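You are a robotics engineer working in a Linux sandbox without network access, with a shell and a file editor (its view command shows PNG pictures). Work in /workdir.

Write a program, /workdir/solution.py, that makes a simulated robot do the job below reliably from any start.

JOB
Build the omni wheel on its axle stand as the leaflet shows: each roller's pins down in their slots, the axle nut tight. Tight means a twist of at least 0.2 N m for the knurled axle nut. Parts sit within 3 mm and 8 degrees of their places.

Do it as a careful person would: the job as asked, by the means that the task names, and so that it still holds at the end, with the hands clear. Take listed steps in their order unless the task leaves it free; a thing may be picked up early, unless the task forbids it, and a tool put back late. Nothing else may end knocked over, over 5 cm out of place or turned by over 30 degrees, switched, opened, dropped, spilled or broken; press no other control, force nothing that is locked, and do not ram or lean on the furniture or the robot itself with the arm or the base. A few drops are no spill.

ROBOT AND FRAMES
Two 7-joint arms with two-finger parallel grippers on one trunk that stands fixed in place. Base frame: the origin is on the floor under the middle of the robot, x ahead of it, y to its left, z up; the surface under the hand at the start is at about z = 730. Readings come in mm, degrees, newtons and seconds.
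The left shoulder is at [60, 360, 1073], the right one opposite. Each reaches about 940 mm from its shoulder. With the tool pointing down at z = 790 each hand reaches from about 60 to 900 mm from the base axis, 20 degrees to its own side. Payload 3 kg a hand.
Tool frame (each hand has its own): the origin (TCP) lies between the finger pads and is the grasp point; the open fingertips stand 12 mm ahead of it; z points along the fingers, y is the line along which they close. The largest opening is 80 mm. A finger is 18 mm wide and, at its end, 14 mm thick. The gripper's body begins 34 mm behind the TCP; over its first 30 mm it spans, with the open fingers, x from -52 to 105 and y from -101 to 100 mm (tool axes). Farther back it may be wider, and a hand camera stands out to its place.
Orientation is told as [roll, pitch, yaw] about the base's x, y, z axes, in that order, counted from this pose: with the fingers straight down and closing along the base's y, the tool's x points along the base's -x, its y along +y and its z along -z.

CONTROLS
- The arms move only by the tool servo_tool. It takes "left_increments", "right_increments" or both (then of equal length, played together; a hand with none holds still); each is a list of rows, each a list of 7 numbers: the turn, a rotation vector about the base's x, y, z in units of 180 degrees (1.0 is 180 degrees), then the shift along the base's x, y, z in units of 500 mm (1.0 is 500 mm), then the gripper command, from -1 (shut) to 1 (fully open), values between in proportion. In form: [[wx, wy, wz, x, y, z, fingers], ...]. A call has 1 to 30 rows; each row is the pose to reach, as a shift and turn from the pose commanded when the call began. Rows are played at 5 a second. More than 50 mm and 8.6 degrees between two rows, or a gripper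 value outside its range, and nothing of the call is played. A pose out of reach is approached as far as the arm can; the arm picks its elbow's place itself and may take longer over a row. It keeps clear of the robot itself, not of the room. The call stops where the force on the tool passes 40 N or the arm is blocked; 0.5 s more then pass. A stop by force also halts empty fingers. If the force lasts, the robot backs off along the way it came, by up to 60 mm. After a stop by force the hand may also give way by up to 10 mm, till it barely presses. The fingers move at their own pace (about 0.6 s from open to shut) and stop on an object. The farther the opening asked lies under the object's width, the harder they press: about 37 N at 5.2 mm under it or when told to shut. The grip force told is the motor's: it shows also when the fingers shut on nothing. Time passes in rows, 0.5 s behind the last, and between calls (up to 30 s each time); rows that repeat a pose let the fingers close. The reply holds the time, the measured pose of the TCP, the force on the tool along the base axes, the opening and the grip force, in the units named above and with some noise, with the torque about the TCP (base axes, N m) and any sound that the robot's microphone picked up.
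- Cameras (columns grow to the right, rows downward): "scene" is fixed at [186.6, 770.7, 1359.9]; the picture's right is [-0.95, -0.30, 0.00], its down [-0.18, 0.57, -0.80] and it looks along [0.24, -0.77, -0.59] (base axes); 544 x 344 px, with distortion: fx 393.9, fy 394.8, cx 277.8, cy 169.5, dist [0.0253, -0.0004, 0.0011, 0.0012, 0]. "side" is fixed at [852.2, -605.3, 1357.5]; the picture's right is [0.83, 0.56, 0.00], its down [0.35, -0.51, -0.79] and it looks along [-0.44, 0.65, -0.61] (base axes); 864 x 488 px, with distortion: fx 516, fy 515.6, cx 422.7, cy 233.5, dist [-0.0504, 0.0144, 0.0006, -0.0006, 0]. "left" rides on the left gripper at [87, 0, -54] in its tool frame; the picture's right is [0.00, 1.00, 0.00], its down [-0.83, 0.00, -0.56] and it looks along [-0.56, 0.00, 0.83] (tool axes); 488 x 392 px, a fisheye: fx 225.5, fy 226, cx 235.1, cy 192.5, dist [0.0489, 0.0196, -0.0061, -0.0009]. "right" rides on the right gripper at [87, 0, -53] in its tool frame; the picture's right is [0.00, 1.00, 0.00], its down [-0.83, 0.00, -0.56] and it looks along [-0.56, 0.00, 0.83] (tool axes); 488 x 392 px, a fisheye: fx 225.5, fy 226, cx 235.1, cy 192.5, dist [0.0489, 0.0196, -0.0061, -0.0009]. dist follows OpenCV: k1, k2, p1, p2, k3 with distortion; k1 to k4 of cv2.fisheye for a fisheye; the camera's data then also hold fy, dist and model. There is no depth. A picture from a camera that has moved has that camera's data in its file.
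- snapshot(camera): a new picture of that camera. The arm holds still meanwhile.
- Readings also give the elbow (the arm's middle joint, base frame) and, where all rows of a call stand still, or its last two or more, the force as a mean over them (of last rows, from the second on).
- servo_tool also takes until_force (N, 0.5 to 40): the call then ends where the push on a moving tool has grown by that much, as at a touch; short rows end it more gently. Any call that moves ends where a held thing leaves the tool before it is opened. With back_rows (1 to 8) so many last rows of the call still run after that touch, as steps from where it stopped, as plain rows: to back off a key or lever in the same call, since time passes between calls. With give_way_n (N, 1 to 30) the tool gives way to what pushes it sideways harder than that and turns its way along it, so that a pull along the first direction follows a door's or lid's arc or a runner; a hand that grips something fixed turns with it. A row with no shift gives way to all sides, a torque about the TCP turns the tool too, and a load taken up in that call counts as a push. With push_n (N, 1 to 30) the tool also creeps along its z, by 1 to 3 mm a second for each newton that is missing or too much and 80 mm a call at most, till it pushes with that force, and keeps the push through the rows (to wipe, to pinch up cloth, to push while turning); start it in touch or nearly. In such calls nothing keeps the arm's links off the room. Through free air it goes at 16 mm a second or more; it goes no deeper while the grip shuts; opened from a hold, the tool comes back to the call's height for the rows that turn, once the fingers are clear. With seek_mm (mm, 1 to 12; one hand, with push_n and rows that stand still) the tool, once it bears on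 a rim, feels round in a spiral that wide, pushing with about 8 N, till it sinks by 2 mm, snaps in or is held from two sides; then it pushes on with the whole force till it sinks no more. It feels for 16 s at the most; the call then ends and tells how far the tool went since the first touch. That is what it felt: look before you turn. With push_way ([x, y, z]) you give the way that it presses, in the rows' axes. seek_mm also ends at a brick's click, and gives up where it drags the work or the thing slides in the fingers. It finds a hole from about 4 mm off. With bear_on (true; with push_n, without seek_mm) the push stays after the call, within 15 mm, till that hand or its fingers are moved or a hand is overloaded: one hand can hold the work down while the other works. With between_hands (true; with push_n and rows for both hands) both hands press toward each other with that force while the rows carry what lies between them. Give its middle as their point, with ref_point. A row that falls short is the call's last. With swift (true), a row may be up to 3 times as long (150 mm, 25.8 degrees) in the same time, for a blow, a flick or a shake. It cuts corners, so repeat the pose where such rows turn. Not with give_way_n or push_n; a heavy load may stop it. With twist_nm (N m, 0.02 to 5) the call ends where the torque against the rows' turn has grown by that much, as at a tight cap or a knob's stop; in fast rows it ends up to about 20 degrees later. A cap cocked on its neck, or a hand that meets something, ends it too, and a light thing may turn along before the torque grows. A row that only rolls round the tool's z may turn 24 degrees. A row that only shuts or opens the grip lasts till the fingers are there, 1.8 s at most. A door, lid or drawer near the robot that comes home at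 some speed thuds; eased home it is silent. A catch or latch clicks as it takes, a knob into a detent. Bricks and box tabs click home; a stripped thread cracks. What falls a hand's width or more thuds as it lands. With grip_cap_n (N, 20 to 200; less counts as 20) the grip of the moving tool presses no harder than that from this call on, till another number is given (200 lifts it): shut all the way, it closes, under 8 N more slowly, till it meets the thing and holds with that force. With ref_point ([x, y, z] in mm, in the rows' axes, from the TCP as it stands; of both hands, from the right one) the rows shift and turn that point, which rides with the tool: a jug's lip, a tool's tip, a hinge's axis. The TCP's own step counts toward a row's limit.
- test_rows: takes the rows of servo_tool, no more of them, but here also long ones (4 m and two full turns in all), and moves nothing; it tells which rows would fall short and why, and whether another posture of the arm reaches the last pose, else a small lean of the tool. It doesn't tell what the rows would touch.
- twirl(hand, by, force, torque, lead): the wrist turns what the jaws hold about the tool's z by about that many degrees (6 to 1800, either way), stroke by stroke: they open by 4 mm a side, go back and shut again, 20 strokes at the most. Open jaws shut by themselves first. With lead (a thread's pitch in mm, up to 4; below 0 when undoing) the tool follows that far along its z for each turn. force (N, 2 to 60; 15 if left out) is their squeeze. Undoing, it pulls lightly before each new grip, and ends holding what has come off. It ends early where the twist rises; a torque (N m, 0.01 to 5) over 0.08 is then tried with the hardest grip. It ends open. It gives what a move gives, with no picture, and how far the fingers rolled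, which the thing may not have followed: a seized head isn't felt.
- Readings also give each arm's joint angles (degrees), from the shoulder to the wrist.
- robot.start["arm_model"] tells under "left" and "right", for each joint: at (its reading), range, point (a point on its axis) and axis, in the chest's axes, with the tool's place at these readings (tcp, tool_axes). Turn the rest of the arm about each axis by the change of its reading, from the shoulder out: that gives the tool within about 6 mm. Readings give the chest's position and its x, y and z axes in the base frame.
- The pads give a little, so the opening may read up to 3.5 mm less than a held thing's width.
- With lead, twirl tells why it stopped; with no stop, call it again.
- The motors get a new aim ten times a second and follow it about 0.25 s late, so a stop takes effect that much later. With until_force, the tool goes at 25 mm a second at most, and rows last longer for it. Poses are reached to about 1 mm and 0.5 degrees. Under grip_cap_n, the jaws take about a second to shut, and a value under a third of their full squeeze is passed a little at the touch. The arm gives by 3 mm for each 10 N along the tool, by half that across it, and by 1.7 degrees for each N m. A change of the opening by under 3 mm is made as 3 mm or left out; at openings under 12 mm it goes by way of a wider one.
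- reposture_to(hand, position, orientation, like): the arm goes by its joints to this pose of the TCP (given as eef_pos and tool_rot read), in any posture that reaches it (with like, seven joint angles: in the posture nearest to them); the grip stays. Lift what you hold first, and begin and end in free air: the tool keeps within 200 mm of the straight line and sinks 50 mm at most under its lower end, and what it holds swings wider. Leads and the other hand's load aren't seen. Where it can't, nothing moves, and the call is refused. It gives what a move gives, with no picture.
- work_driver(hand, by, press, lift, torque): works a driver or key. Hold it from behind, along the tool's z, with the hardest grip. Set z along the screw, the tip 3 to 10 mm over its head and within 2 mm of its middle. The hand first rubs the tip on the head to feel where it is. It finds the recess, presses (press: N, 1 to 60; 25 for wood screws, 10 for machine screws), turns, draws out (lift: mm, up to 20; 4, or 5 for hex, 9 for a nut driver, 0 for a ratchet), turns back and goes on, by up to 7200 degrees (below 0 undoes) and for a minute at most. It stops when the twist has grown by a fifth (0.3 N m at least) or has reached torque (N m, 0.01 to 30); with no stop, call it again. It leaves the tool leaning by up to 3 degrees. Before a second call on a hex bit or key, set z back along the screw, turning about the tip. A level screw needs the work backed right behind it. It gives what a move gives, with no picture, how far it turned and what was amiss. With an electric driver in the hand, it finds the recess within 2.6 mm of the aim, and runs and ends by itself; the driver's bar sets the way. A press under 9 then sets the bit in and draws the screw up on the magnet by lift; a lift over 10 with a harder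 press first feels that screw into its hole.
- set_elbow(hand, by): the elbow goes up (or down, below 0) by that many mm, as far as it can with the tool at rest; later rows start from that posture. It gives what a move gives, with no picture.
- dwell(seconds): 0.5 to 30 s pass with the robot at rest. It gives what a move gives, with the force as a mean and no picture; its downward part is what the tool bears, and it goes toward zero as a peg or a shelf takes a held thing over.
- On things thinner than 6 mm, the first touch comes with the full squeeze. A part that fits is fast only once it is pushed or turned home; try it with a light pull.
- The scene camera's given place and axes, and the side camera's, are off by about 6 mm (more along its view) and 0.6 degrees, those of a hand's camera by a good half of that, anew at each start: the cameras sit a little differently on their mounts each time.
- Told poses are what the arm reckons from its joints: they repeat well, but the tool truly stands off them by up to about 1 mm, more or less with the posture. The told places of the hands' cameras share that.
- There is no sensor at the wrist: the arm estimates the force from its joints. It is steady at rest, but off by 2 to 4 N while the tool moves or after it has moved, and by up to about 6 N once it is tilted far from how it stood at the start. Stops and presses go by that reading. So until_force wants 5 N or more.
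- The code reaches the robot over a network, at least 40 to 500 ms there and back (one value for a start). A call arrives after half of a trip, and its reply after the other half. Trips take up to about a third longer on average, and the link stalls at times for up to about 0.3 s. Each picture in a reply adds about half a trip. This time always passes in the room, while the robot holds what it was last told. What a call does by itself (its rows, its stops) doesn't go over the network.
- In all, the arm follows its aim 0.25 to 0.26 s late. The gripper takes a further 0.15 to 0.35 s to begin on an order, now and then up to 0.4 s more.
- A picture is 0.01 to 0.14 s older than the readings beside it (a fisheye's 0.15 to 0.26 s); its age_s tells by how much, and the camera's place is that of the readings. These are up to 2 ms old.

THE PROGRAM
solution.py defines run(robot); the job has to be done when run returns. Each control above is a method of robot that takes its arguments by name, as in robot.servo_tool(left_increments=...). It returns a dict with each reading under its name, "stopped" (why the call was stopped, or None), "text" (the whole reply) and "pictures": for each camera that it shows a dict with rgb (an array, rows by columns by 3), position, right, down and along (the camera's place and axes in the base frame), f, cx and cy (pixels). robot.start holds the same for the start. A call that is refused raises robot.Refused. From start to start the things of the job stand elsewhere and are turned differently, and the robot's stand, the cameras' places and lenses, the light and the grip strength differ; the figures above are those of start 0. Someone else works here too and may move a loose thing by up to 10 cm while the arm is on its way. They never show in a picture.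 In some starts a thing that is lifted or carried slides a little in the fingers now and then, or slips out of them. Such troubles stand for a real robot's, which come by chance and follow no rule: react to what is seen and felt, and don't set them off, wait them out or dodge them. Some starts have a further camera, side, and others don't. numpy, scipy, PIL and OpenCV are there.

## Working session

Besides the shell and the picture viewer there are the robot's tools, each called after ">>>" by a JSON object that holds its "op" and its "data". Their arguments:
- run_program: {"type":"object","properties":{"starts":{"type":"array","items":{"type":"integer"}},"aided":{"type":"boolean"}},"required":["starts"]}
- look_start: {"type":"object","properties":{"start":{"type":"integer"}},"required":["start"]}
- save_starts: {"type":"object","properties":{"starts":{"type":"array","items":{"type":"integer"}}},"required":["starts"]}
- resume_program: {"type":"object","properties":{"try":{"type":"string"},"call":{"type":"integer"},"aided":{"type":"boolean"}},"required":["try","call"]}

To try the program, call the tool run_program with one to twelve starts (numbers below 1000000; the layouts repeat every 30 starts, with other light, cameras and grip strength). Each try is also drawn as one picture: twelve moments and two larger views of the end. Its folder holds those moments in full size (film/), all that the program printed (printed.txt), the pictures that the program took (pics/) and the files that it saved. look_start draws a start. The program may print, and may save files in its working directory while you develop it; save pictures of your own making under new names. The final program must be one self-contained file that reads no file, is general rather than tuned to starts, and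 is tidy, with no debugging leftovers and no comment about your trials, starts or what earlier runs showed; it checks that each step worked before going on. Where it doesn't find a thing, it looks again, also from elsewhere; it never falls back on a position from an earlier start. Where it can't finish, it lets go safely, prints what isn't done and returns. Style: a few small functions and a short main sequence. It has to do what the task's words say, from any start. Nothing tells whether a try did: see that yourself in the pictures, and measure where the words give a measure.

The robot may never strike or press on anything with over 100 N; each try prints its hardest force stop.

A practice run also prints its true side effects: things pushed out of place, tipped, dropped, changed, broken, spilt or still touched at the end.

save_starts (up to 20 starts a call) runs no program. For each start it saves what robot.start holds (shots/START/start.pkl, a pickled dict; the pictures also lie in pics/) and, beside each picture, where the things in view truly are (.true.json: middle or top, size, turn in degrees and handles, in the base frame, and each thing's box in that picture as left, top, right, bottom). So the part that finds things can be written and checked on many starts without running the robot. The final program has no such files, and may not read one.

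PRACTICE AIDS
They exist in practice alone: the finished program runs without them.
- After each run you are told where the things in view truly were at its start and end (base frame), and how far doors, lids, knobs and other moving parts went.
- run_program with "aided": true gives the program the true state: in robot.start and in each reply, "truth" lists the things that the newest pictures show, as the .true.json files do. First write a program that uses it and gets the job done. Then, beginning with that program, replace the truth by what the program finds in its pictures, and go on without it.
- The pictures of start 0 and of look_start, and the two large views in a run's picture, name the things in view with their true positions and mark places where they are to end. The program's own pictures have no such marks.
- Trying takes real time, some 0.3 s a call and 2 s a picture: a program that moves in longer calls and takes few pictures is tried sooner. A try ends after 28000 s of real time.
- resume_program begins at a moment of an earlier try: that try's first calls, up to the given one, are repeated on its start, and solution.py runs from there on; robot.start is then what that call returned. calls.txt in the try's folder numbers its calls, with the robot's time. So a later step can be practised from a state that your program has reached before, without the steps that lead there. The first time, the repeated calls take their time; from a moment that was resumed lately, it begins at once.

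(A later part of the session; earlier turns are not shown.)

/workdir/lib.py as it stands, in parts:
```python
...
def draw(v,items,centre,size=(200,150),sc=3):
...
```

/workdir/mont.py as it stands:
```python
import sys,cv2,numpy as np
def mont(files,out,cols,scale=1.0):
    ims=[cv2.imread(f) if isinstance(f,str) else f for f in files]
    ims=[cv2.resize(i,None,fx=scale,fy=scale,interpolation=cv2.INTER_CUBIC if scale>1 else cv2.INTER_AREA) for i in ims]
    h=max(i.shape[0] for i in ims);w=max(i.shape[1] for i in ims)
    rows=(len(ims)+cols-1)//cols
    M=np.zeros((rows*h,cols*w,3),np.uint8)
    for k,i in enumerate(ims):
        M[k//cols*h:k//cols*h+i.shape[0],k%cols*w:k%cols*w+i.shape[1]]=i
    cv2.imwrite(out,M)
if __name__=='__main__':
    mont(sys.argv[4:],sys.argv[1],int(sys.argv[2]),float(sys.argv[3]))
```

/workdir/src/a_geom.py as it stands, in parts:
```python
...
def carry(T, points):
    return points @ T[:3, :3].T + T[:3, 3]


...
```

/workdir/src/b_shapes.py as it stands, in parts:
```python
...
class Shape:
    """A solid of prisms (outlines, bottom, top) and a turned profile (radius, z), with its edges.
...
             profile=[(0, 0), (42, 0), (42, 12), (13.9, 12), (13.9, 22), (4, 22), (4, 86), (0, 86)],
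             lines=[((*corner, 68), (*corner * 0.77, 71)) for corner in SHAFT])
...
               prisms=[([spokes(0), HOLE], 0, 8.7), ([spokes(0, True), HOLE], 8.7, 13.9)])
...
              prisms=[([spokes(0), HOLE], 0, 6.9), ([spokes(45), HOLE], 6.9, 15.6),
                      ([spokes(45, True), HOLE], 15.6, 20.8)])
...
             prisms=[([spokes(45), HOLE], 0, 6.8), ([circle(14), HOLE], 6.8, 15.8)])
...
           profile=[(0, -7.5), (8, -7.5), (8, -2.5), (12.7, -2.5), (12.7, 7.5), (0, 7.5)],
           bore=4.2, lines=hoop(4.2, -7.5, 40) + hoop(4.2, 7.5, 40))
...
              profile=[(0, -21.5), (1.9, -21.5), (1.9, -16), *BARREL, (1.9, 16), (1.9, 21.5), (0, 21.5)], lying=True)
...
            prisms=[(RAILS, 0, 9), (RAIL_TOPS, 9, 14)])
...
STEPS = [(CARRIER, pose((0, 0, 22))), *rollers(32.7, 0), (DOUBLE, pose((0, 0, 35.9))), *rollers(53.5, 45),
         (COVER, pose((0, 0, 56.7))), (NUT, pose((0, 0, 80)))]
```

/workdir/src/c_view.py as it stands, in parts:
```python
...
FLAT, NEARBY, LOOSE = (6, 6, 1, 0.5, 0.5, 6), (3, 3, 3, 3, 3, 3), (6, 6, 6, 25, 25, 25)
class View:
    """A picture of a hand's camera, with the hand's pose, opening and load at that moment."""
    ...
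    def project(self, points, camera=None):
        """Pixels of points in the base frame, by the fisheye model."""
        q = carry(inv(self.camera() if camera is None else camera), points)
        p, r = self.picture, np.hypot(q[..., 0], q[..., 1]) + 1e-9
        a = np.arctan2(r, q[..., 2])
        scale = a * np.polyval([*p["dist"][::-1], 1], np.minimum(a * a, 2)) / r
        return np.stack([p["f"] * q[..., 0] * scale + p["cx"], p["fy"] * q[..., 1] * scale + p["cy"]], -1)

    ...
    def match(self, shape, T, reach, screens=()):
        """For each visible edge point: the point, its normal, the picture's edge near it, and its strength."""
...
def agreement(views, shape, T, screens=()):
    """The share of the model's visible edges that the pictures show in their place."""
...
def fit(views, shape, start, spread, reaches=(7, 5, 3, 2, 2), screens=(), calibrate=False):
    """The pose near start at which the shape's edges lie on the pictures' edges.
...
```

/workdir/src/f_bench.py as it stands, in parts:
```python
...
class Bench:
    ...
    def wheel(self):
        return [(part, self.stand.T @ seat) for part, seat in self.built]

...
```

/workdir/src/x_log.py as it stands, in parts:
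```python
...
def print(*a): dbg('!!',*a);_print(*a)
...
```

```bash
cd /workdir && for s in 5 6; do awk '/plan axle nut/{f=1} f' runs/024_start$s/log.txt | grep -v " step \|TEXT\|elbow" | head -34 | sed 's/true //g; s/\.0\b//g' | cut -c1-125; echo; done; grep -B4 -A2 "doesn't sit" runs/024_start1[58]/log.txt | grep -v step | cut -c18-170
```

```text
527 plan axle nut right [679.3 -46.3 759.5 | r0 p0 y-65] 0 17.6
529  pre 89 [-0.1  0.   0.  -0.  -0.  -0. ] 0.95
539  gap 24.8 [-0.1 -0.3  0.   0.   0.2  0. ]
542  held 90 [-0.7  0.4  0.6 -0.2  0.4  0. ] 0.94 24.8
542  wheel [ 0.1 -0.7  0.2 -0.   0.2  0. ] 0.88
544  held 91 [-0.4  0.4  0.3 -0.   0.3 -0. ] 0.9 24.8
544  wheel [ 0.2  0.2  0.2 -0.   0.2  0.1] 0.85
549  lower 0.6 F[2.4, 1.9, 2.1] Tz 0.19 gf 25.4 t 757.9
553  wheel [-0.5  0.4  0.3  0.1 -0.  -0.1] 0.77
553  nut 92 7.5 0.77 [653, -169, 830] y115 t0 [653, -169, 785] y-38 t0
559  stroke False 270 24.6 F[1.6, -0.9, 1.7] Tz 0.05 gf 24.6 t 782
563  wheel [ 0.6 -0.1  0.6  0.1  0.  -1.5] 0.77
563  nut 93 7 0.79 [653, -170, 829] y-150 t0 [653, -170, 785] y-40 t0
566  stroke True 137 24.6 F[1.9, -1.4, 1.4] Tz 0.24 gf 24.7 t 801.7
569  wheel [ 0.6  1.4  0.4 -0.   0.  -1.8] 0.78
569  nut 94 6.25 0.78 [652, -171, 829] y74 t0 [652, -171, 785] y-42 t0
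577  stroke False 270 25.2 F[-0.2, 2.4, -0.3] Tz 0.1 gf 25.1 t 827.2
581  wheel [ 0.  -0.2  0.3  0.1  0.  -0. ] 0.79
581  nut 95 5.25 0.78 [652, -171, 828] y164 t0 [652, -171, 785] y-42 t0
585  stroke True 234 25.2 F[-2.2, 0, 0.5] Tz 0.11 gf 24.5 t 849
589  wheel [ 0.1  0.1  0.5  0.1 -0.1  0. ] 0.78
589  nut 96 4.5 0.79 [652, -171, 827] y-70 t0 [652, -171, 785] y-42 t0
595  stroke True 212 25.2 F[0.9, 0.4, 0.6] Tz 0.17 gf 25.2 t 874.2
599  wheel [ 0.2 -0.4  0.4  0.1  0.  -0.3] 0.79
599  nut 97 3.75 0.81 [652, -171, 826] y79 t0 [652, -171, 785] y-42 t0
606  stroke True 133 25.2 F[1.5, 0.2, 0.4] Tz 0.19 gf 24.9 t 895.8
609  wheel [ 0.2  0.3  0.6  0.1 -0.  -0.5] 0.81
609  nut 98 3.5 0.79 [652, -172, 826] y-54 t0 [652, -172, 785] y-43 t0
616  stroke True 25 24.6 F[-0.5, 1.6, 1] Tz 0.2 gf 25.2 t 910.5
619  wheel [ 0.1 -0.4  0.4  0.1 -0.   0. ] 0.79
619  nut 99 3.25 0.76 [652, -172, 825] y-80 t0 [652, -172, 785] y-43 t0
627  stroke False 270 24.8 F[-0.4, -1.5, 1.1] Tz 0.1 gf 24.8 t 929.2
631  wheel [ 0.1 -0.1  0.4  0.1 -0.1 -0.4] 0.79
631  nut 100 2.25 0.78 [651, -172, 825] y8 t0 [651, -172, 785] y-44 t0

420 plan axle nut right [436.9 -110.4 759.5 | r0 p0 y91.1] 0 12.4
421   JOINTS left [423.2 553.8 1042.1 | r-0.2 p0 y-0.8] [ 36 -43 -59 143 -39  68   2]
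426  pre 79 [-0.2  0.1  0.  -0.  -0.  -0. ] 0.01
426 !! mounting the axle nut: it isn't where it was
432 locate axle nut 80 [486.3 -126.9 750.3 | r-0.9 p-1 y55.4] 0.9 [486, -126, 749] y149 t0
432 plan axle nut right [486.3 -126.9 759.5 | r0 p0 y85.4] 0 18.7
434  pre 83 [ 0.   0.6  0.  -0.  -0.  -0. ] 0.9
442  gap 25.3 [-0.2 -0.  -0.1  0.2 -0.  -0.2]
445  held 84 [-0.6 -0.8  1.3 -0.2  0.5  0. ] 0.78 25.3
445  wheel [-0.7  0.   0.6 -0.1 -0.   0.5] 0.81
447  held 85 [-0.2 -0.1  0.4 -0.3  0.2  0. ] 0.74 25.3
447  wheel [ 0.2  0.1  0.6 -0.1  0.1 -0. ] 0.83
455  lower 0.8 F[-3.1, -0.4, 2.5] Tz 0.06 gf 21.8 t 724.9
458  wheel [ 0.3 -0.8  0.8  0.  -0.1 -0. ] 0.79
458  nut 86 8 0.74 [437, 3, 830] y155 t0 [437, 3, 785] y121 t0
466  stroke True 213 24.6 F[-1.3, -1.9, -0.4] Tz 0.02 gf 21.9 t 747.8
470  wheel [-0.1  0.3  0.7  0.  -0.2 -0.2] 0.8
470  nut 87 7.25 0.69 [437, 3, 829] y-61 t0 [437, 3, 785] y120 t0
478  stroke True 259 24.6 F[-1, 0.1, 1] Tz 0.2 gf 22.1 t 773.6
482  wheel [-0.2  0.1  0.8  0.  -0.3 -0.2] 0.79
482  nut 88 6.25 0.61 [437, 3, 828] y40 t0 [437, 3, 785] y120 t0
489  stroke True 267 25.3 F[0, 1.3, -0.2] Tz 0.27 gf 21.5 t 801
493  wheel [-0.5  0.6  0.7  0.  -0.1 -0.4] 0.78
493  nut 89 5.5 0.62 [438, 3, 827] y132 t0 [437, 3, 785] y120 t0
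500  stroke True 221 25.3 F[-0.8, -0.3, -1.4] Tz 0.2 gf 22 t 827.5
504  wheel [-0.2 -0.   1.   0.  -0.1 -0.1] 0.8
504  nut 90 5 0.61 [438, 3, 827] y-89 t0 [438, 3, 785] y120 t0
512  stroke True 192 24.6 F[-0.1, -0.5, -0.4] Tz 0.09 gf 22.2 t 852.2
516  wheel [ 0.1  0.1  0.6  0.  -0.2 -0.4] 0.79
516  nut 91 4 0.58 [438, 3, 826] y78 t0 [438, 3, 785] y120 t0
523  stroke True 60 25.3 F[-2.6, -0.9, -1.3] Tz 0.2 gf 22.6 t 872.3
526  wheel [-0.4  0.5  0.9 -0.  -0.2  0.1] 0.78
526  nut 92 4 0.6 [438, 3, 826] y18 t0 [438, 3, 785] y120 t0
533  stroke True 13 25.3 F[-1.6, -1.1, 0.4] Tz 0.15 gf 21.9 t 886.3

log.txt-132  lower 0.4 F[0.1, 0.1, 2.8] Tz 0.14 gf 34.9 t 211.0
log.txt-135  seated 36 [ 2.8 -2.1  1.5  0.7 -0.   0.5] 0.47 true [751.0, -271.0, 774.0] y-1.0 t11 [   2   45    6   91   -6   44 -138]
log.txt:135 !! mounting the roller: it doesn't sit in its seat
log.txt-141 locate roller 37 [752.8 -273.1 774.6 | r-0.3 p0.0 y-0.6] 0.58 true [751.0, -271.0, 774.0] y-1.0 t11
log.txt-141 !! mounting the roller: there is no room to take it

log.txt-189  lower 2.1 F[-1.0, 0.1, 5.1] Tz -0.37 gf 22.5 t 261.0
log.txt-192  seated 41 [ 1.  -1.7 -3.1 -0.6  1.   0.8] 0.82 true [580.0, 18.0, 774.0] y-60.0 t35 [ 26  34   8 110  -7  36 -52]
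log.txt:192 !! mounting the roller: it doesn't sit in its seat
log.txt-198 locate roller 42 [579.6 18.4 772.9 | r-0.3 p0.0 y120.4] 0.62 true [580.0, 18.0, 774.0] y-60.0 t35
log.txt-198 !! mounting the roller: there is no room to take it
```

```bash
cd /workdir && for s in 5 6; do awk '/plan axle nut/{f=1} f' runs/024_start$s/log.txt | grep -v " step \|TEXT\|elbow" | tail -n +35 | grep -B30 -m1 '!!' | grep -v "wheel.* 0\.[78]" | sed 's/true //g; s/\.0\b//g' | cut -c1-125; echo; done; cat >> lib.py <<'E'
PARTS={p.name:p for p in (STAND,CARRIER,DOUBLE,COVER,NUT,ROLLER,RACK)}
def dbg(*a): pass
def load(run):
    D=pickle.load(open(glob.glob(f'/workdir/runs/{run}/views.pkl')[0],'rb'));vs=[]
    P=lambda l:[(PARTS[n],T) for n,T in l]
    for i,d in enumerate(D):
        v=View(d['pic'],d['hand'],d['gap'],d['mount'],P(d.get('load',[])));v.tag,v.truth,v.n,v.call=d['tag'],d['truth'],i,d.get('call')
        v.wheel,v.things=P(d.get('wheel',[])),P(d.get('things',[]));vs.append(v)
    return vs
from mont import mont
E
cat > t9.py <<'E'
from lib import *
ims=[]
for r,n in (('024_start15',36),('024_start18',41)):
    v=load(r)[n];part,seat=STEPS[len(v.wheel)-1];g=v.wheel[0][1]@seat
    print(agreement([v],part,g,v.wheel))
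    ims+=[draw(v,[],g[:3,3],(110,90),4),draw(v,[(part,g)]+v.wheel,g[:3,3],(110,90),4)]
mont(ims,'v/a.jpg',4)
E
python3 t9.py
```

```text
639  stroke False 270 24.6 F[0.4, -0.2, 1.5] Tz 0.12 gf 24.7 t 955.5
643  nut 101 1.75 0.75 [651, -171, 824] y95 t0 [651, -171, 785] y-44 t0
649  stroke True 259 24.6 F[0.3, -0.6, 0.4] Tz 0.2 gf 25.2 t 980.7
653  nut 102 0.75 0.72 [651, -172, 823] y-165 t0 [651, -172, 785] y-44 t0
660  final 0.15 2 True 26 25.2 F[0.4, 1.3, -0.9] Tz 0.22 gf 25.3 t 1002.5
663  nut 103 0.5 0.69 [651, -172, 823] y169 t0 [651, -172, 785] y-44 t0
666  final 0.2 2 False 39 25.2 F[-0.3, -1.8, 0.6] Tz 0.11 gf 25 t 1014
669  nut 104 0.5 0.7 [651, -172, 822] y131 t0 [651, -172, 785] y-44 t0
674  final 0.25 2 False 38 25.2 F[-1.1, 0.7, 0.7] Tz 0.23 gf 24.7 t 1028.2
677  nut 105 0.25 0.73 [651, -172, 822] y95 t0 [651, -172, 785] y-45 t0
681  final 0.3 2 True 20 24.6 F[0.1, -0.5, 1] Tz 0.16 gf 25 t 1040.8
684  nut 106 0.5 0.75 [651, -171, 822] y75 t0 [651, -171, 785] y-57 t0
691  final 0.3 8 False 38 24.8 F[-0.3, 0.4, 0.4] Tz 0.22 gf 25 t 1053.8
694  nut 107 0.5 0.68 [650, -171, 822] y60 t0 [650, -171, 785] y-71 t0
701  final 0.4 20 False 39 24.8 F[-1.3, -1.6, 0.1] Tz 0.13 gf 25.2 t 1065.7
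704 !! mounting the axle nut: the stand isn't where it was

548  stroke False 270 25 F[-1.2, 0.3, 0.7] Tz 0.18 gf 21.8 t 921.1
552  nut 95 2.25 0.58 [438, 3, 824] y-82 t0 [438, 3, 785] y119 t0
559  stroke True 61 25 F[-1.3, 1.2, -1.9] Tz 0.21 gf 21.9 t 942.9
562  nut 96 2.25 0.6 [439, 3, 824] y-144 t0 [439, 3, 785] y117 t0
566  stroke True 92 25 F[-2.1, 1.2, 0.1] Tz 0.11 gf 22 t 955.9
569  nut 97 1.75 0.56 [440, 3, 824] y124 t0 [440, 3, 785] y117 t0
577  stroke False 270 24.6 F[2.7, 0.3, -1.6] Tz 0.09 gf 21.8 t 978.2
581  nut 98 0.75 0.54 [441, 1, 823] y-149 t0 [441, 1, 785] y115 t0
584  stroke True 18 24.6 F[-0.8, 0.3, 0] Tz 0.05 gf 22.1 t 994.3
587  nut 99 0.75 0.55 [441, 1, 823] y-168 t0 [441, 1, 785] y115 t0
592  final 0.15 2 True 6 25.3 F[-1.5, 0.3, -0.1] Tz 0.14 gf 21.5 t 1005.5
595  nut 100 0.5 0.54 [441, 1, 823] y-175 t0 [441, 1, 785] y115 t0
598  final 0.2 2 True 21 25 F[-0.4, 0.8, 0.7] Tz 0.21 gf 21.8 t 1016.2
601  nut 101 0.5 0.56 [441, 1, 822] y162 t0 [441, 1, 785] y114 t0
605  final 0.25 2 False 39 24.6 F[-3.5, -0.8, -0.5] Tz 0.21 gf 21.7 t 1030.7
608  nut 102 0.75 0.53 [442, 1, 822] y139 t0 [442, 1, 785] y113 t0
615  final 0.3 2 True 33 25 F[-0.7, 0.3, -0.6] Tz 0.11 gf 22.1 t 1048.2
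618  nut 103 0.5 0.54 [442, 0, 822] y119 t0 [442, 0, 785] y106 t0
625  final 0.3 8 False 39 25 F[-2.7, -2.2, -0.9] Tz 0.24 gf 22.5 t 1063.1
628  nut 104 0.5 0.41 [442, -1, 822] y105 t0 [442, -1, 785] y93 t0
628 !! mounting the axle nut: it isn't on the thread

0.3128022849559784
0.2716836929321289
```

View /workdir/v/a.jpg

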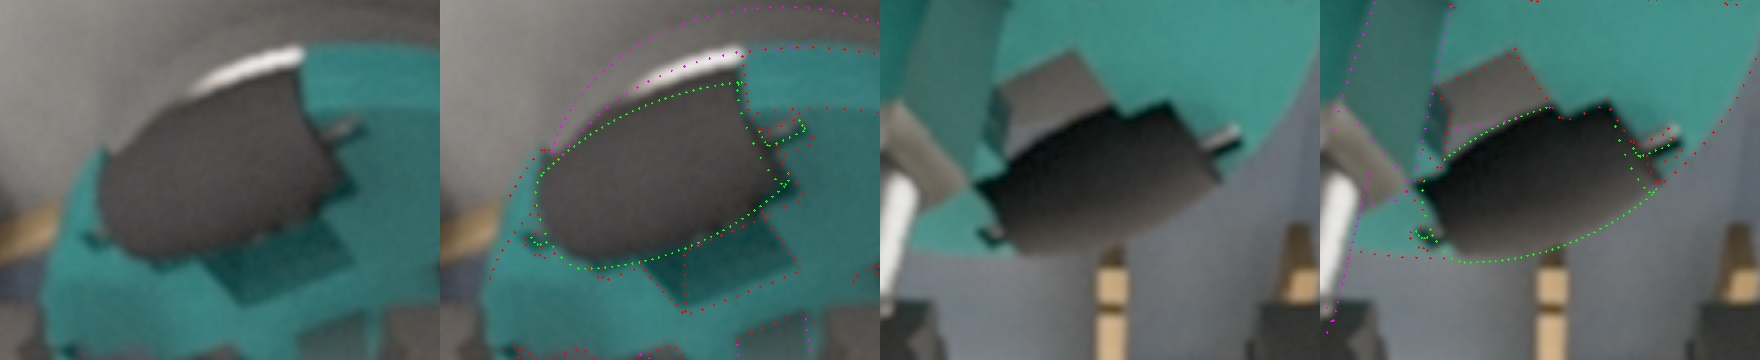

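```bash
cd /workdir && awk '/locate axle nut/{f=1} f' runs/024_start0/log.txt | grep -v "elbow\|JOINTS" | head -52 | sed 's/true //g; s/\.0\b//g' | cut -c1-135 | awk '/ step /{printf "(%s %s %s)",$3,$4,$5;next}1'; grep -B9 "double carrier: the fingers" runs/024_start0/log.txt | cut -c1-120; cat runs/024_*/log.txt | grep " step " | python3 -c "
import sys,numpy as np
a=np.array([[float(x) for x in l.split()[2:5]] for l in sys.stdin]);b=a[a[:,2]>5]
print(len(a),np.percentile(b[:,0],[0,1,50,99,100]),np.percentile(b[:,1],[0,1,50,99,100]));print(a[(a[:,0]>1.7)|(a[:,1]>7)].tolist())"; cat runs/024_*/log.txt | grep -c elbow;  cat runs/024_*/log.txt | grep  elbow | shuf -n 5
```

```text
468 locate axle nut 80 [505.5 -353.7 737 | r-179.7 p-0.1 y-170.1] 0.78 [506, -353, 737] y58 t180
468 plan axle nut right [496.6 -354.7 750 | r0 p-30 y6.6] 199.9237164777922 8.8
471  pre 83 [ 1.3  0.1  0.1  0.  -0.   0. ] 0.78
(-0 0.9 9.1)(-0.2 1.4 6.1)(0.1 -0.8 3)(1.3 4.1 0)477  gap 0 [-0.1 -0.1 -0.   0.1 -0.1  0. ]
478 !! mounting the axle nut: it slipped out of the fingers
484 locate axle nut 84 [531.8 -351.8 737 | r179.6 p0.1 y100.1] 0.81 [532, -351, 737] y91 t180
484 plan axle nut right [523 -353.4 750 | r-0 p-30 y10.2] 200.44517122501327 8.3
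487  pre 87 [ 1.   0.3  0.1  0.  -0.   0. ] 0.81
(0.5 2.6 9.1)(0.3 3.4 6.1)(1.9 4.5 3)(2.5 8.6 0)493 !! mounting the axle nut: the fingers don't go down round it
499 locate axle nut 88 [531.4 -351.7 737.1 | r179.8 p0.4 y100.1] 0.75 [532, -351, 737] y91 t180
499 plan axle nut right [522.9 -354.4 750.1 | r-0 p-30 y17.4] 200.11973347205182 9
502  pre 91 [ 0.9  0.1  0.1  0.  -0.   0. ] 0.9
(0.2 -2.4 9.1)(0.3 -3.2 6.1)(0.3 -1.7 3)(2.1 3.4 0)511   TEXT stops so far: 1, the hardest at 40 N stopped in row 1 (right hand): the force on the tool passed its limit at 40 N (the read
511 !! mounting the axle nut: stopped in row 1 (right hand): the force on the tool passed its limit at 40 N (the readings are from afte
512   TEXT stops so far: 1, the hardest at 40 N [538.8 -326.5 792.5 | r-0.1 p-0.1 y76.1] 0
514   TEXT stops so far: 1, the hardest at 40 N [556.8 -344.3 792.4 | r-0.1 p-0.3 y16] 0
516   TEXT stops so far: 1, the hardest at 40 N [550.4 -368.5 792.5 | r0 p0 y-43.9] 0
517 locate axle nut 92 [537.8 -349 737.2 | r-179.7 p0.3 y180] 0.77 [538, -349, 737] y113 t180
517 plan axle nut right [530.3 -353.9 750.3 | r0 p-30 y33] 200.11300713578748 11
518   TEXT stops so far: 1, the hardest at 40 N [523.2 -358.2 765.9 | r-0.2 p-30.1 y33.3] 38.9
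519   TEXT stops so far: 1, the hardest at 40 N [523.1 -358.1 766.1 | r-0.2 p-30 y33.2] 38.9
520  pre 95 [ 0.  -0.1  0.   0.   0.  -0. ] 0.77
521   TEXT stops so far: 1, the hardest at 40 N [524.6 -357.5 762.6 | r-0.1 p-30 y33.2] 38.9
522   TEXT stops so far: 1, the hardest at 40 N [524.6 -357.5 762.6 | r-0.2 p-30 y33.2] 38.9
523   TEXT stops so far: 1, the hardest at 40 N [524.6 -357.5 762.6 | r-0.2 p-30 y33.2] 38.9
524   TEXT stops so far: 1, the hardest at 40 N [524.6 -357.3 762.6 | r0.2 p-30.1 y32.7] 38.9
525   TEXT stops so far: 1, the hardest at 40 N [524.8 -358.5 761.4 | r0.2 p-30.1 y32.7] 38.9
526   TEXT stops so far: 1, the hardest at 40 N [525.6 -357.1 759 | r0.2 p-30.1 y32.7] 38.9
(-0.3 -0.7 9.1)527   TEXT stops so far: 1, the hardest at 40 N [527.2 -356.8 755.7 | r0.2 p-30.1 y32.7] 38.9
(-0.6 -2.4 6.1)528   TEXT stops so far: 1, the hardest at 40 N [528.4 -355.4 753.5 | r0.2 p-30.1 y32.7] 38.9
(0.2 -4.1 3)529   TEXT stops so far: 1, the hardest at 40 N [530.1 -354.7 750.9 | r0.4 p-30.2 y32.6] 38.9
(0.6 -0.4 0)530   TEXT stops so far: 1, the hardest at 40 N [530.1 -354.7 749.7 | r-0.2 p-30 y32.9] 0
530  gap 0 [-0.2 -0.7 -0.6 -0.1 -0.1 -0.2]
531   TEXT stops so far: 1, the hardest at 40 N [530.3 -354.4 761.8 | r-0.2 p-30.1 y32.9] 0
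531 !! mounting the axle nut: it slipped out of the fingers
532   TEXT stops so far: 1, the hardest at 40 N [536.2 -330.6 803.8 | r-0.2 p0 y75.6] 0
212 locate double carrier 42 [441.5 333.4 739.3 | r-7.9 p7.8 y44.3] 0.79 true [442.0, 336.0, 750.0] y-45.0 t11
212 plan double carrier left [441.5 337.8 761.6 | r-11.1 p0.0 y-0.1] 0 31.3
213   JOINTS left [441.7 341.5 778.9 | r-11.4 p0.0 y-0.2] [ 131  -22 -140  156  -20    9    9]
214    elbow [ 136  -21 -142  157   -8    8    0] [ 0.2  0.3 -0.4 -0.3 -0.1 -0.1]
215    elbow [ 149  -18 -149  157   16    8  -18] [ 0.5 -0.1 -0.3 -0.3 -0.1 -0.1]
216    elbow [ 149  -18 -149  157   16    8  -18] [ 0.4  0.1 -0.4 -0.3 -0.1 -0.1]
217  pre 45 [-0.7  0.1 -0.1  0.   0.1 -0.1] 0.81
223    step 0.9 0.8 10.3
224    step 3.3 10.0 6.9
224 !! mounting the double carrier: the fingers don't go down round it
719 [-1.1 -0.8  0.1  0.9  3.3] [-3.2   -2.042  0.4    2.884 10.   ]
[[3.3, 10.0, 6.9], [2.5, 7.1, 0.0], [1.9, 4.5, 3.0], [2.5, 8.6, 0.0], [2.1, 3.4, 0.0], [2.1, 5.4, 0.0], [3.2, 6.3, 0.0], [3.1, 6.4, 0.0]]
63
510    elbow [ -8 -19 -26 139  -9  59 -28] [ 0.3 -0.1  0.5  0.2 -0.2 -0.1]
20    elbow [ -1 -21 -33 139 -13  59 -25] [ 0.  -0.5  0.4  0.1 -0.1  0.1]
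34    elbow [ 53  15 -17 134   8  32 -78] [-0.1 -0.6  0.3 -0.1  0.1 -0. ]
274    elbow [-25 -17 -10 139  -4  58 -33] [-0.3  0.  -0.3 -0.   0.2  0.2]
477    elbow [ 59  41  12 102 -12  38 -65] [ 0.  -0.9  0.4 -0.2  0.1 -0.2]
```

```bash
cd /workdir && grep -h -B7 -A1 -E " lower [3-9]" runs/024_*/log.txt | cut -c1-100 | awk '/ step /{printf "(%s %s %s)",$3,$4,$5;next}1'; cat > t10.py <<'E'
from lib import *
data=[]
for r in sorted(glob.glob('runs/02[24]_*')):
    vs=load(r[5:]);k=0
    for a,v in zip(vs,vs[1:]):
        if v.tag=='check_load' and a.tag=='pick' and v.load[0][0] is ROLLER and k<4: data.append(v);k+=1
print(len(data))
def mk(R,d,L,pr,pl):
    B=np.array([(R-d*(z/L)**2,z) for z in np.linspace(-L,L,17)])
    return Shape(profile=[(0,-pl),(pr,-pl),(pr,-L),*B,(pr,L),(pr,pl),(0,pl)],lying=True)
def ev(p):
    R=mk(*p);o=[]
    for v in data:
        T=fit([v],R,v.load[0][1],NEARBY,(5,3,2,2));pts,n,f,s=v.match(R,T,2);e=norm(v.project(carry(T,pts))-f,axis=1)
        o.append([*((inv(v.hand)@T)[:3,3]+(0,0,15.9)),np.minimum(e,1).mean()])
    return np.array(o)
p=[10.15,2.65,16,1.9,21.5]
for it in range(2):
  for i in (0,1,3,4):
    ds=np.array([-.2,0,.2])*(2 if i==4 else 1)/(1+it);r=[ev([x+d*(j==i) for j,x in enumerate(p)])[:,3].mean() for d in ds];p[i]+=ds[np.argmin(r)]
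o=ev([10.15,2.65,16,1.9,21.5]);print(np.median(o,0).round(2),o.std(0).round(2))
o=ev(p);print(np.round(p,2),np.median(o,0).round(2),o.std(0).round(2));print(o[:,[0,2]].round(1).tolist())
E
python3 t10.py
```

```text
(-0.2 0.2 20.4)(-0.4 0.1 17.0)(-0.3 0.1 13.6)(-0.6 0.1 10.2)(0.1 0.2 6.8)(0.5 0.6 3.4)(3.2 6.3 0.0)332  lower 3.2 F[-0.6, 3.1, 5.9] Tz 0.17 gf 25.1 t 483.5
334  held 60 [-0.6 -0.2  0.1  0.   0.  -0. ] 0.82 30.8
--
(0.3 -1.5 20.4)(0.4 -1.3 17.0)(-0.3 -0.9 13.6)(0.2 0.0 10.2)(0.1 0.6 6.8)(0.6 1.1 3.4)(3.1 6.4 0.0)355  lower 3.1 F[-1.5, -0.2, 6.1] Tz 0.07 gf 25.0 t 507.8
357  held 61 [-0.1  0.   0.  -0.   0.   0. ] 0.83 30.8
33
[-0.09 -0.13 -0.09  0.14] [0.64 0.57 0.71 0.08]
[10.05  2.65 16.    1.6  21.5 ] [-0.52 -0.23  0.18  0.14] [0.76 0.61 0.83 0.07]
[[-0.5, 0.0], [-0.9, 0.5], [-0.2, 0.8], [-0.6, -0.4], [-1.4, -1.0], [-2.1, 1.5], [-1.0, -2.5], [-0.8, 1.2], [1.3, -0.2], [1.3, 0.4], [-0.6, 0.4], [0.8, 0.0], [-0.1, -0.1], [-0.7, -0.2], [-1.9, 0.4], [0.1, -0.8], [0.4, -0.5], [-0.4, -0.5], [0.5, -0.4], [0.5, 0.8], [-0.6, 0.2], [0.2, -0.1], [-0.9, -0.8], [-0.5, 0.4], [-0.0, -0.8], [-0.4, -1.0], [-0.2, 0.3], [-0.8, 0.7], [-0.1, 1.0], [-1.2, 0.4], [-0.5, 0.9], [-1.3, 1.5], [-0.5, 1.1]]
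```

```bash
cd /workdir; ls; wc -l src/*.py; cat src/a_geom.py src/b_shapes.py
```

```text
base.py
ed.py
exp.py
exp_full.py
exp_stack.py
fitdim.py
geo.py
lib.py
mk.sh
mont.py
old
pics
rs.py
runs
shots
show.py
sm.sh
solution.py
src
st.py
start0
t1.py
t10.py
t2.py
t3.py
t4.py
t5.py
t6.py
t7.py
t8.py
t9.py
tab.py
tab2.py
v
   92 src/a_geom.py
  155 src/b_shapes.py
  116 src/c_view.py
   64 src/d_search.py
  135 src/e_arm.py
  158 src/f_bench.py
  218 src/g_work.py
   43 src/x_log.py
  981 total
"""Builds the omni wheel: carrier, four rollers, double carrier, four rollers, cover, nut.

Poses are 4 x 4 matrices in mm. A hand's own frame has z up when the fingers point down, the
fingers closing along y and the camera on the -x side. Every part is measured by fitting the
edges of its model to the pictures of a hand camera, where it lies, in the fingers and in place.
"""
from itertools import product

import cv2
import numpy as np
from numpy.linalg import inv, norm
from scipy import ndimage
from scipy.spatial.transform import Rotation

TABLE, BOARD = 730.0, 742.0     # heights of the two surfaces
TIP = 12.0                      # the fingertips stand this far under the TCP
CLEAR = 868.0                   # at this height the hand and its load pass over the axle
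NEAR, FAR = 222.0, 708.0        # between these distances from its shoulder a wrist works
LEANS = (-30, 50)               # how far a hand can pitch just over the table
OPEN = 39.0                     # the opening that goes round any part and fits into the wheel
LEAD, THREAD = 1.25, 8.3        # the nut's way down in one turn, and in all


class Mishap(Exception):
    """Something didn't go as planned; the step may be tried again."""


class Failed(Exception):
    """A step can't be finished."""


# ---------------------------------------------------------------- geometry

def pose(at=(0, 0, 0), yaw=0.0, pitch=0.0, roll=0.0):
    T = np.eye(4)
    T[:3, :3] = Rotation.from_euler("xyz", [roll, pitch, yaw], degrees=True).as_matrix()
    T[:3, 3] = at
    return T


def nudged(T, shift=(0, 0, 0), turn=(0, 0, 0)):
    """T shifted, and turned about its own origin, in the axes that it is given in."""
    T = T.copy()
    T[:3, :3] = Rotation.from_rotvec(turn, degrees=True).as_matrix() @ T[:3, :3]
    T[:3, 3] += shift
    return T


def raised(T, by):
    return nudged(T, (0, 0, by))


def backed(T, by):
    """T shifted along its own z."""
    return T @ pose((0, 0, by))


def between(A, B):
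    """The shift and the turn (degrees) that take A to B, as six numbers."""
    return np.r_[B[:3, 3] - A[:3, 3], Rotation.from_matrix(B[:3, :3] @ A[:3, :3].T).as_rotvec(degrees=True)]


def slid(A, B):
    """A brought to B as far as sliding and turning on a level surface do it."""
    x, y, _, _, _, yaw = between(A, B)
    return nudged(A, (x, y, 0), (0, 0, yaw))


def apart(A, B):
    return norm(A[:2, 3] - B[:2, 3])


def carry(T, points):
    return points @ T[:3, :3].T + T[:3, 3]


def unit(v):
    return v / (norm(v, axis=-1, keepdims=True) + 1e-9)


def heading(v):
    return np.degrees(np.arctan2(v[1], v[0]))


def tilt(T):
    return np.degrees(np.arccos(np.clip(T[2, 2], -1, 1)))


def wrap(angle, period=360.0):
    return (angle + period / 2) % period - period / 2


# ---------------------------------------------------------------- models of the parts

def circle(radius, corners=14):
    a = np.linspace(0, 2 * np.pi, max(corners, int(3 * radius)), endpoint=False)
    return radius * np.c_[np.cos(a), np.sin(a)]


def hoop(radius, z, corners=14):
    ring = circle(radius, corners)
    return [((*a, z), (*b, z)) for a, b in zip(ring, np.roll(ring, 1, 0))]


def box(x0, x1, y0, y1):
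    return np.array([(x0, y0), (x1, y0), (x1, y1), (x0, y1)], float)


def spokes(yaw, slots=False):
    """A plate's outline: four stepped notches, the first of them towards yaw."""
    side = [(15.5, 10), (28.6, 10), (28.6, 16.75)]
    if slots:
        side += [(37.15, 16.75), (37.15, 22.1), (41.85, 22.1), (41.85, 16.75)]
    a = np.radians(np.linspace(20.1, 69.9, 20))
    quarter = np.vstack([side, 48.72 * np.c_[np.cos(a), np.sin(a)], np.array(side)[::-1, ::-1]])
    return np.vstack([quarter @ pose(yaw=yaw + 90 * k)[:2, :2].T for k in range(4)])


def is_corner(before, point, after):
    return unit(point - before) @ unit(after - point) < 0.8


class Shape:
    """A solid of prisms (outlines, bottom, top) and a turned profile (radius, z), with its edges.

    A lying shape has the profile's axis along its y.
    """

    def __init__(self, prisms=(), profile=(), bore=0.0, lines=(), lying=False):
        self.layers, self.profile, self.bore, lines = [], np.array(profile, float), bore, list(lines)
        self.lying, self.axes = lying, [0, 2, 1] if lying else [0, 1, 2]
        for rings, bottom, top in prisms:
            mask = np.zeros((1024, 1024), np.uint8)
            cv2.fillPoly(mask, [np.int32((ring * 4 + 512) * 16) for ring in rings], 1, shift=4)
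            self.layers.append((mask > 0, bottom, top))
            for ring in rings:
                for before, a, b in zip(np.roll(ring, 1, 0), ring, np.roll(ring, -1, 0)):
                    lines += [((*a, z), (*b, z)) for z in (bottom, top)]
                    if is_corner(before, a, b):
                        lines.append(((*a, bottom), (*a, top)))
        for before, (r, z), after in zip(self.profile, self.profile[1:], self.profile[2:]):
            if is_corner(before, np.array([r, z]), after):
                lines += hoop(r, z)
        points, ways = [], []
        for a, b in np.array(lines, float)[..., self.axes]:
            n = max(1, round(norm(b - a) / 2))
            points += [a + (b - a) * (k + 0.5) / n for k in range(n)]
            ways += [unit(b - a)] * n
        points, ways = np.array(points), np.array(ways)
        u = unit(np.cross(ways, (1e-4, 0, 1)))
        around = [u * np.cos(a) + np.cross(ways, u) * np.sin(a) for a in np.radians(np.arange(22.5, 360, 45))]
        crease = sum(self.contains(points + 0.9 * way).astype(int) for way in around) != 4
        self.points, self.ways = points[crease], ways[crease]

    def contains(self, points):
        x, y, z = (points[..., k] for k in self.axes)
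        inside = np.zeros(z.shape, bool)
        col, row = (np.clip(v * 4 + 512.5, 0, 1023).astype(int) for v in (x, y))
        for mask, bottom, top in self.layers:
            inside |= mask[row, col] & (z > bottom) & (z <= top)
        if len(self.profile):
            inside |= np.hypot(x, y) < np.interp(z, self.profile[:, 1], self.profile[:, 0], 0, 0) - 0.1
        return inside & (np.hypot(x, y) >= self.bore)

    def lowest(self, T):
        cloud = np.mgrid[-50:51, -50:51, -11.25:23].reshape(3, -1).T
        return carry(T, cloud[self.contains(cloud)])[:, 2].min() - 0.5

    def hides(self, points, eye):
        steps = np.geomspace(1.2, 100, 50)[:, None]
        return self.contains(points[:, None] + unit(eye - points)[:, None] * steps).any(1)

    def edges(self, eye):
        """Points on the creases and silhouettes that are seen from eye, and their directions."""
        points, ways, e = [self.points], [self.ways], eye[self.axes]
        for (r0, z0), (r1, z1) in zip(self.profile, self.profile[1:]):
            if z1 - z0 < 1:
                continue
            slope = (r1 - r0) / (z1 - z0)
            z = np.arange(z0 + 0.5, z1, 1.0)
            r = r0 + slope * (z - z0)
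            cos = (r + slope * (e[2] - z)) / (np.hypot(*e[:2]) + 1e-9)
            r, z, cos = (v[abs(cos) < 1] for v in (r, z, cos))
            for side in (-1, 1):
                a = np.radians(heading(e)) + side * np.arccos(cos)
                points.append(np.c_[r * np.cos(a), r * np.sin(a), z][:, self.axes])
                ways.append(np.c_[slope * np.cos(a), slope * np.sin(a), np.ones(len(a))][:, self.axes])
        points, ways = np.vstack(points), np.vstack(ways)
        seen = ~self.hides(points, eye)
        return points[seen], ways[seen]


class Part(Shape):
    """A shape with what is needed to find it, keep clear of it and take it.

    tint: the logarithm of its red and of its blue over its green
    outlines, level: what it looks like from above, and how high over the surface
    period: the turn after which it is the same
    bulk: the room that it takes: two boxes at +-x, by x, their half sides, rounding and top
    grip: the hand's pose when it holds the part for mounting
    rest: the height of its origin over the surface
    """

    def __init__(self, name, tint, outlines, level, period, bulk, grip=None, rest=0.0, **solid):
        super().__init__(**solid)
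        self.name, self.tint, self.outlines, self.level = name, tint, outlines, level
        self.period, self.bulk, self.grip, self.rest = period, bulk, grip, rest
        self.turns = [pose(yaw=yaw) for yaw in range(0, 360, period)]


HOLE, SHAFT = box(-6.37, 6.37, -6.37, 6.37), box(-6, 6, -6, 6)
BARREL = np.array([(10.15 - 2.65 * (z / 16) ** 2, z) for z in range(-16, 17, 2)])
BEDS = (-63, -21, 21, 63)       # where the rollers lie along a rack
RAIL_CUTS = [-75, *(bed + side for bed in BEDS for side in (-2.5, 2.5)), 75]
RAILS = [box(x, x + 5, -75, 75) for x in (-21.8, 16.8)]
RAIL_TOPS = [box(x, x + 5, *RAIL_CUTS[k:k + 2]) for x in (-21.8, 16.8) for k in range(0, 10, 2)]

STAND = Part("axle stand", (0, 0), [circle(42)], 12, 90, (0, 0, 0, 9, 86), prisms=[([SHAFT], 22, 68)],
             profile=[(0, 0), (42, 0), (42, 12), (13.9, 12), (13.9, 22), (4, 22), (4, 86), (0, 86)],
             lines=[((*corner, 68), (*corner * 0.77, 71)) for corner in SHAFT])
CARRIER = Part("roller carrier", (-0.8, 0), [spokes(0), HOLE], 13.9, 90, (0, 0, 0, 49, 13.9), pose((0, 0, 16.9)),
               prisms=[([spokes(0), HOLE], 0, 8.7), ([spokes(0, True), HOLE], 8.7, 13.9)])
DOUBLE = Part("double carrier", (0, -0.04), [spokes(45), HOLE], 20.8, 90, (0, 0, 0, 49, 20.8), pose((0, 0, 22.8), 45),
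              prisms=[([spokes(0), HOLE], 0, 6.9), ([spokes(45), HOLE], 6.9, 15.6),
                      ([spokes(45, True), HOLE], 15.6, 20.8)])
COVER = Part("cover", (0.18, -1.0), [spokes(45), HOLE], 6.8, 90, (0, 0, 0, 49, 15.8), pose((0, 0, 20.3), 45),
             prisms=[([spokes(45), HOLE], 0, 6.8), ([circle(14), HOLE], 6.8, 15.8)])
NUT = Part("axle nut", (1.0, -0.15), [circle(12.7)], 8, 15, (0, 0, 0, 13, 12), pose((0, 0, 10)), 7.5,
           profile=[(0, -7.5), (8, -7.5), (8, -2.5), (12.7, -2.5), (12.7, 7.5), (0, 7.5)],
           bore=4.2, lines=hoop(4.2, -7.5, 40) + hoop(4.2, 7.5, 40))
ROLLER = Part("roller", (0, 0), [np.vstack([BARREL, -BARREL])], 10.1, 180, (0, 0, 8, 10, 10), pose((0, 0, 15.9)), 10.1,
              profile=[(0, -21.5), (1.9, -21.5), (1.9, -16), *BARREL, (1.9, 16), (1.9, 21.5), (0, 21.5)], lying=True)
RACK = Part("roller rack", (0.12, -0.2), RAIL_TOPS, 14, 180, (19.3, 2.5, 75, 0, 14),
            prisms=[(RAILS, 0, 9), (RAIL_TOPS, 9, 14)])
MAT = Part("project board", (-0.2, 0.25), [box(-160, 160, -320, 320)], 0, 180, (0, 160, 320, 0, 0),
           lines=hoop(1, 0))


def rollers(height, yaw):
    return [(ROLLER, pose(yaw=yaw + 90 * k) @ pose((39.5, 0, height))) for k in range(4)]


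# The leaflet's steps: each part with its seat in the stand's frame.
STEPS = [(CARRIER, pose((0, 0, 22))), *rollers(32.7, 0), (DOUBLE, pose((0, 0, 35.9))), *rollers(53.5, 45),
         (COVER, pose((0, 0, 56.7))), (NUT, pose((0, 0, 80)))]
```

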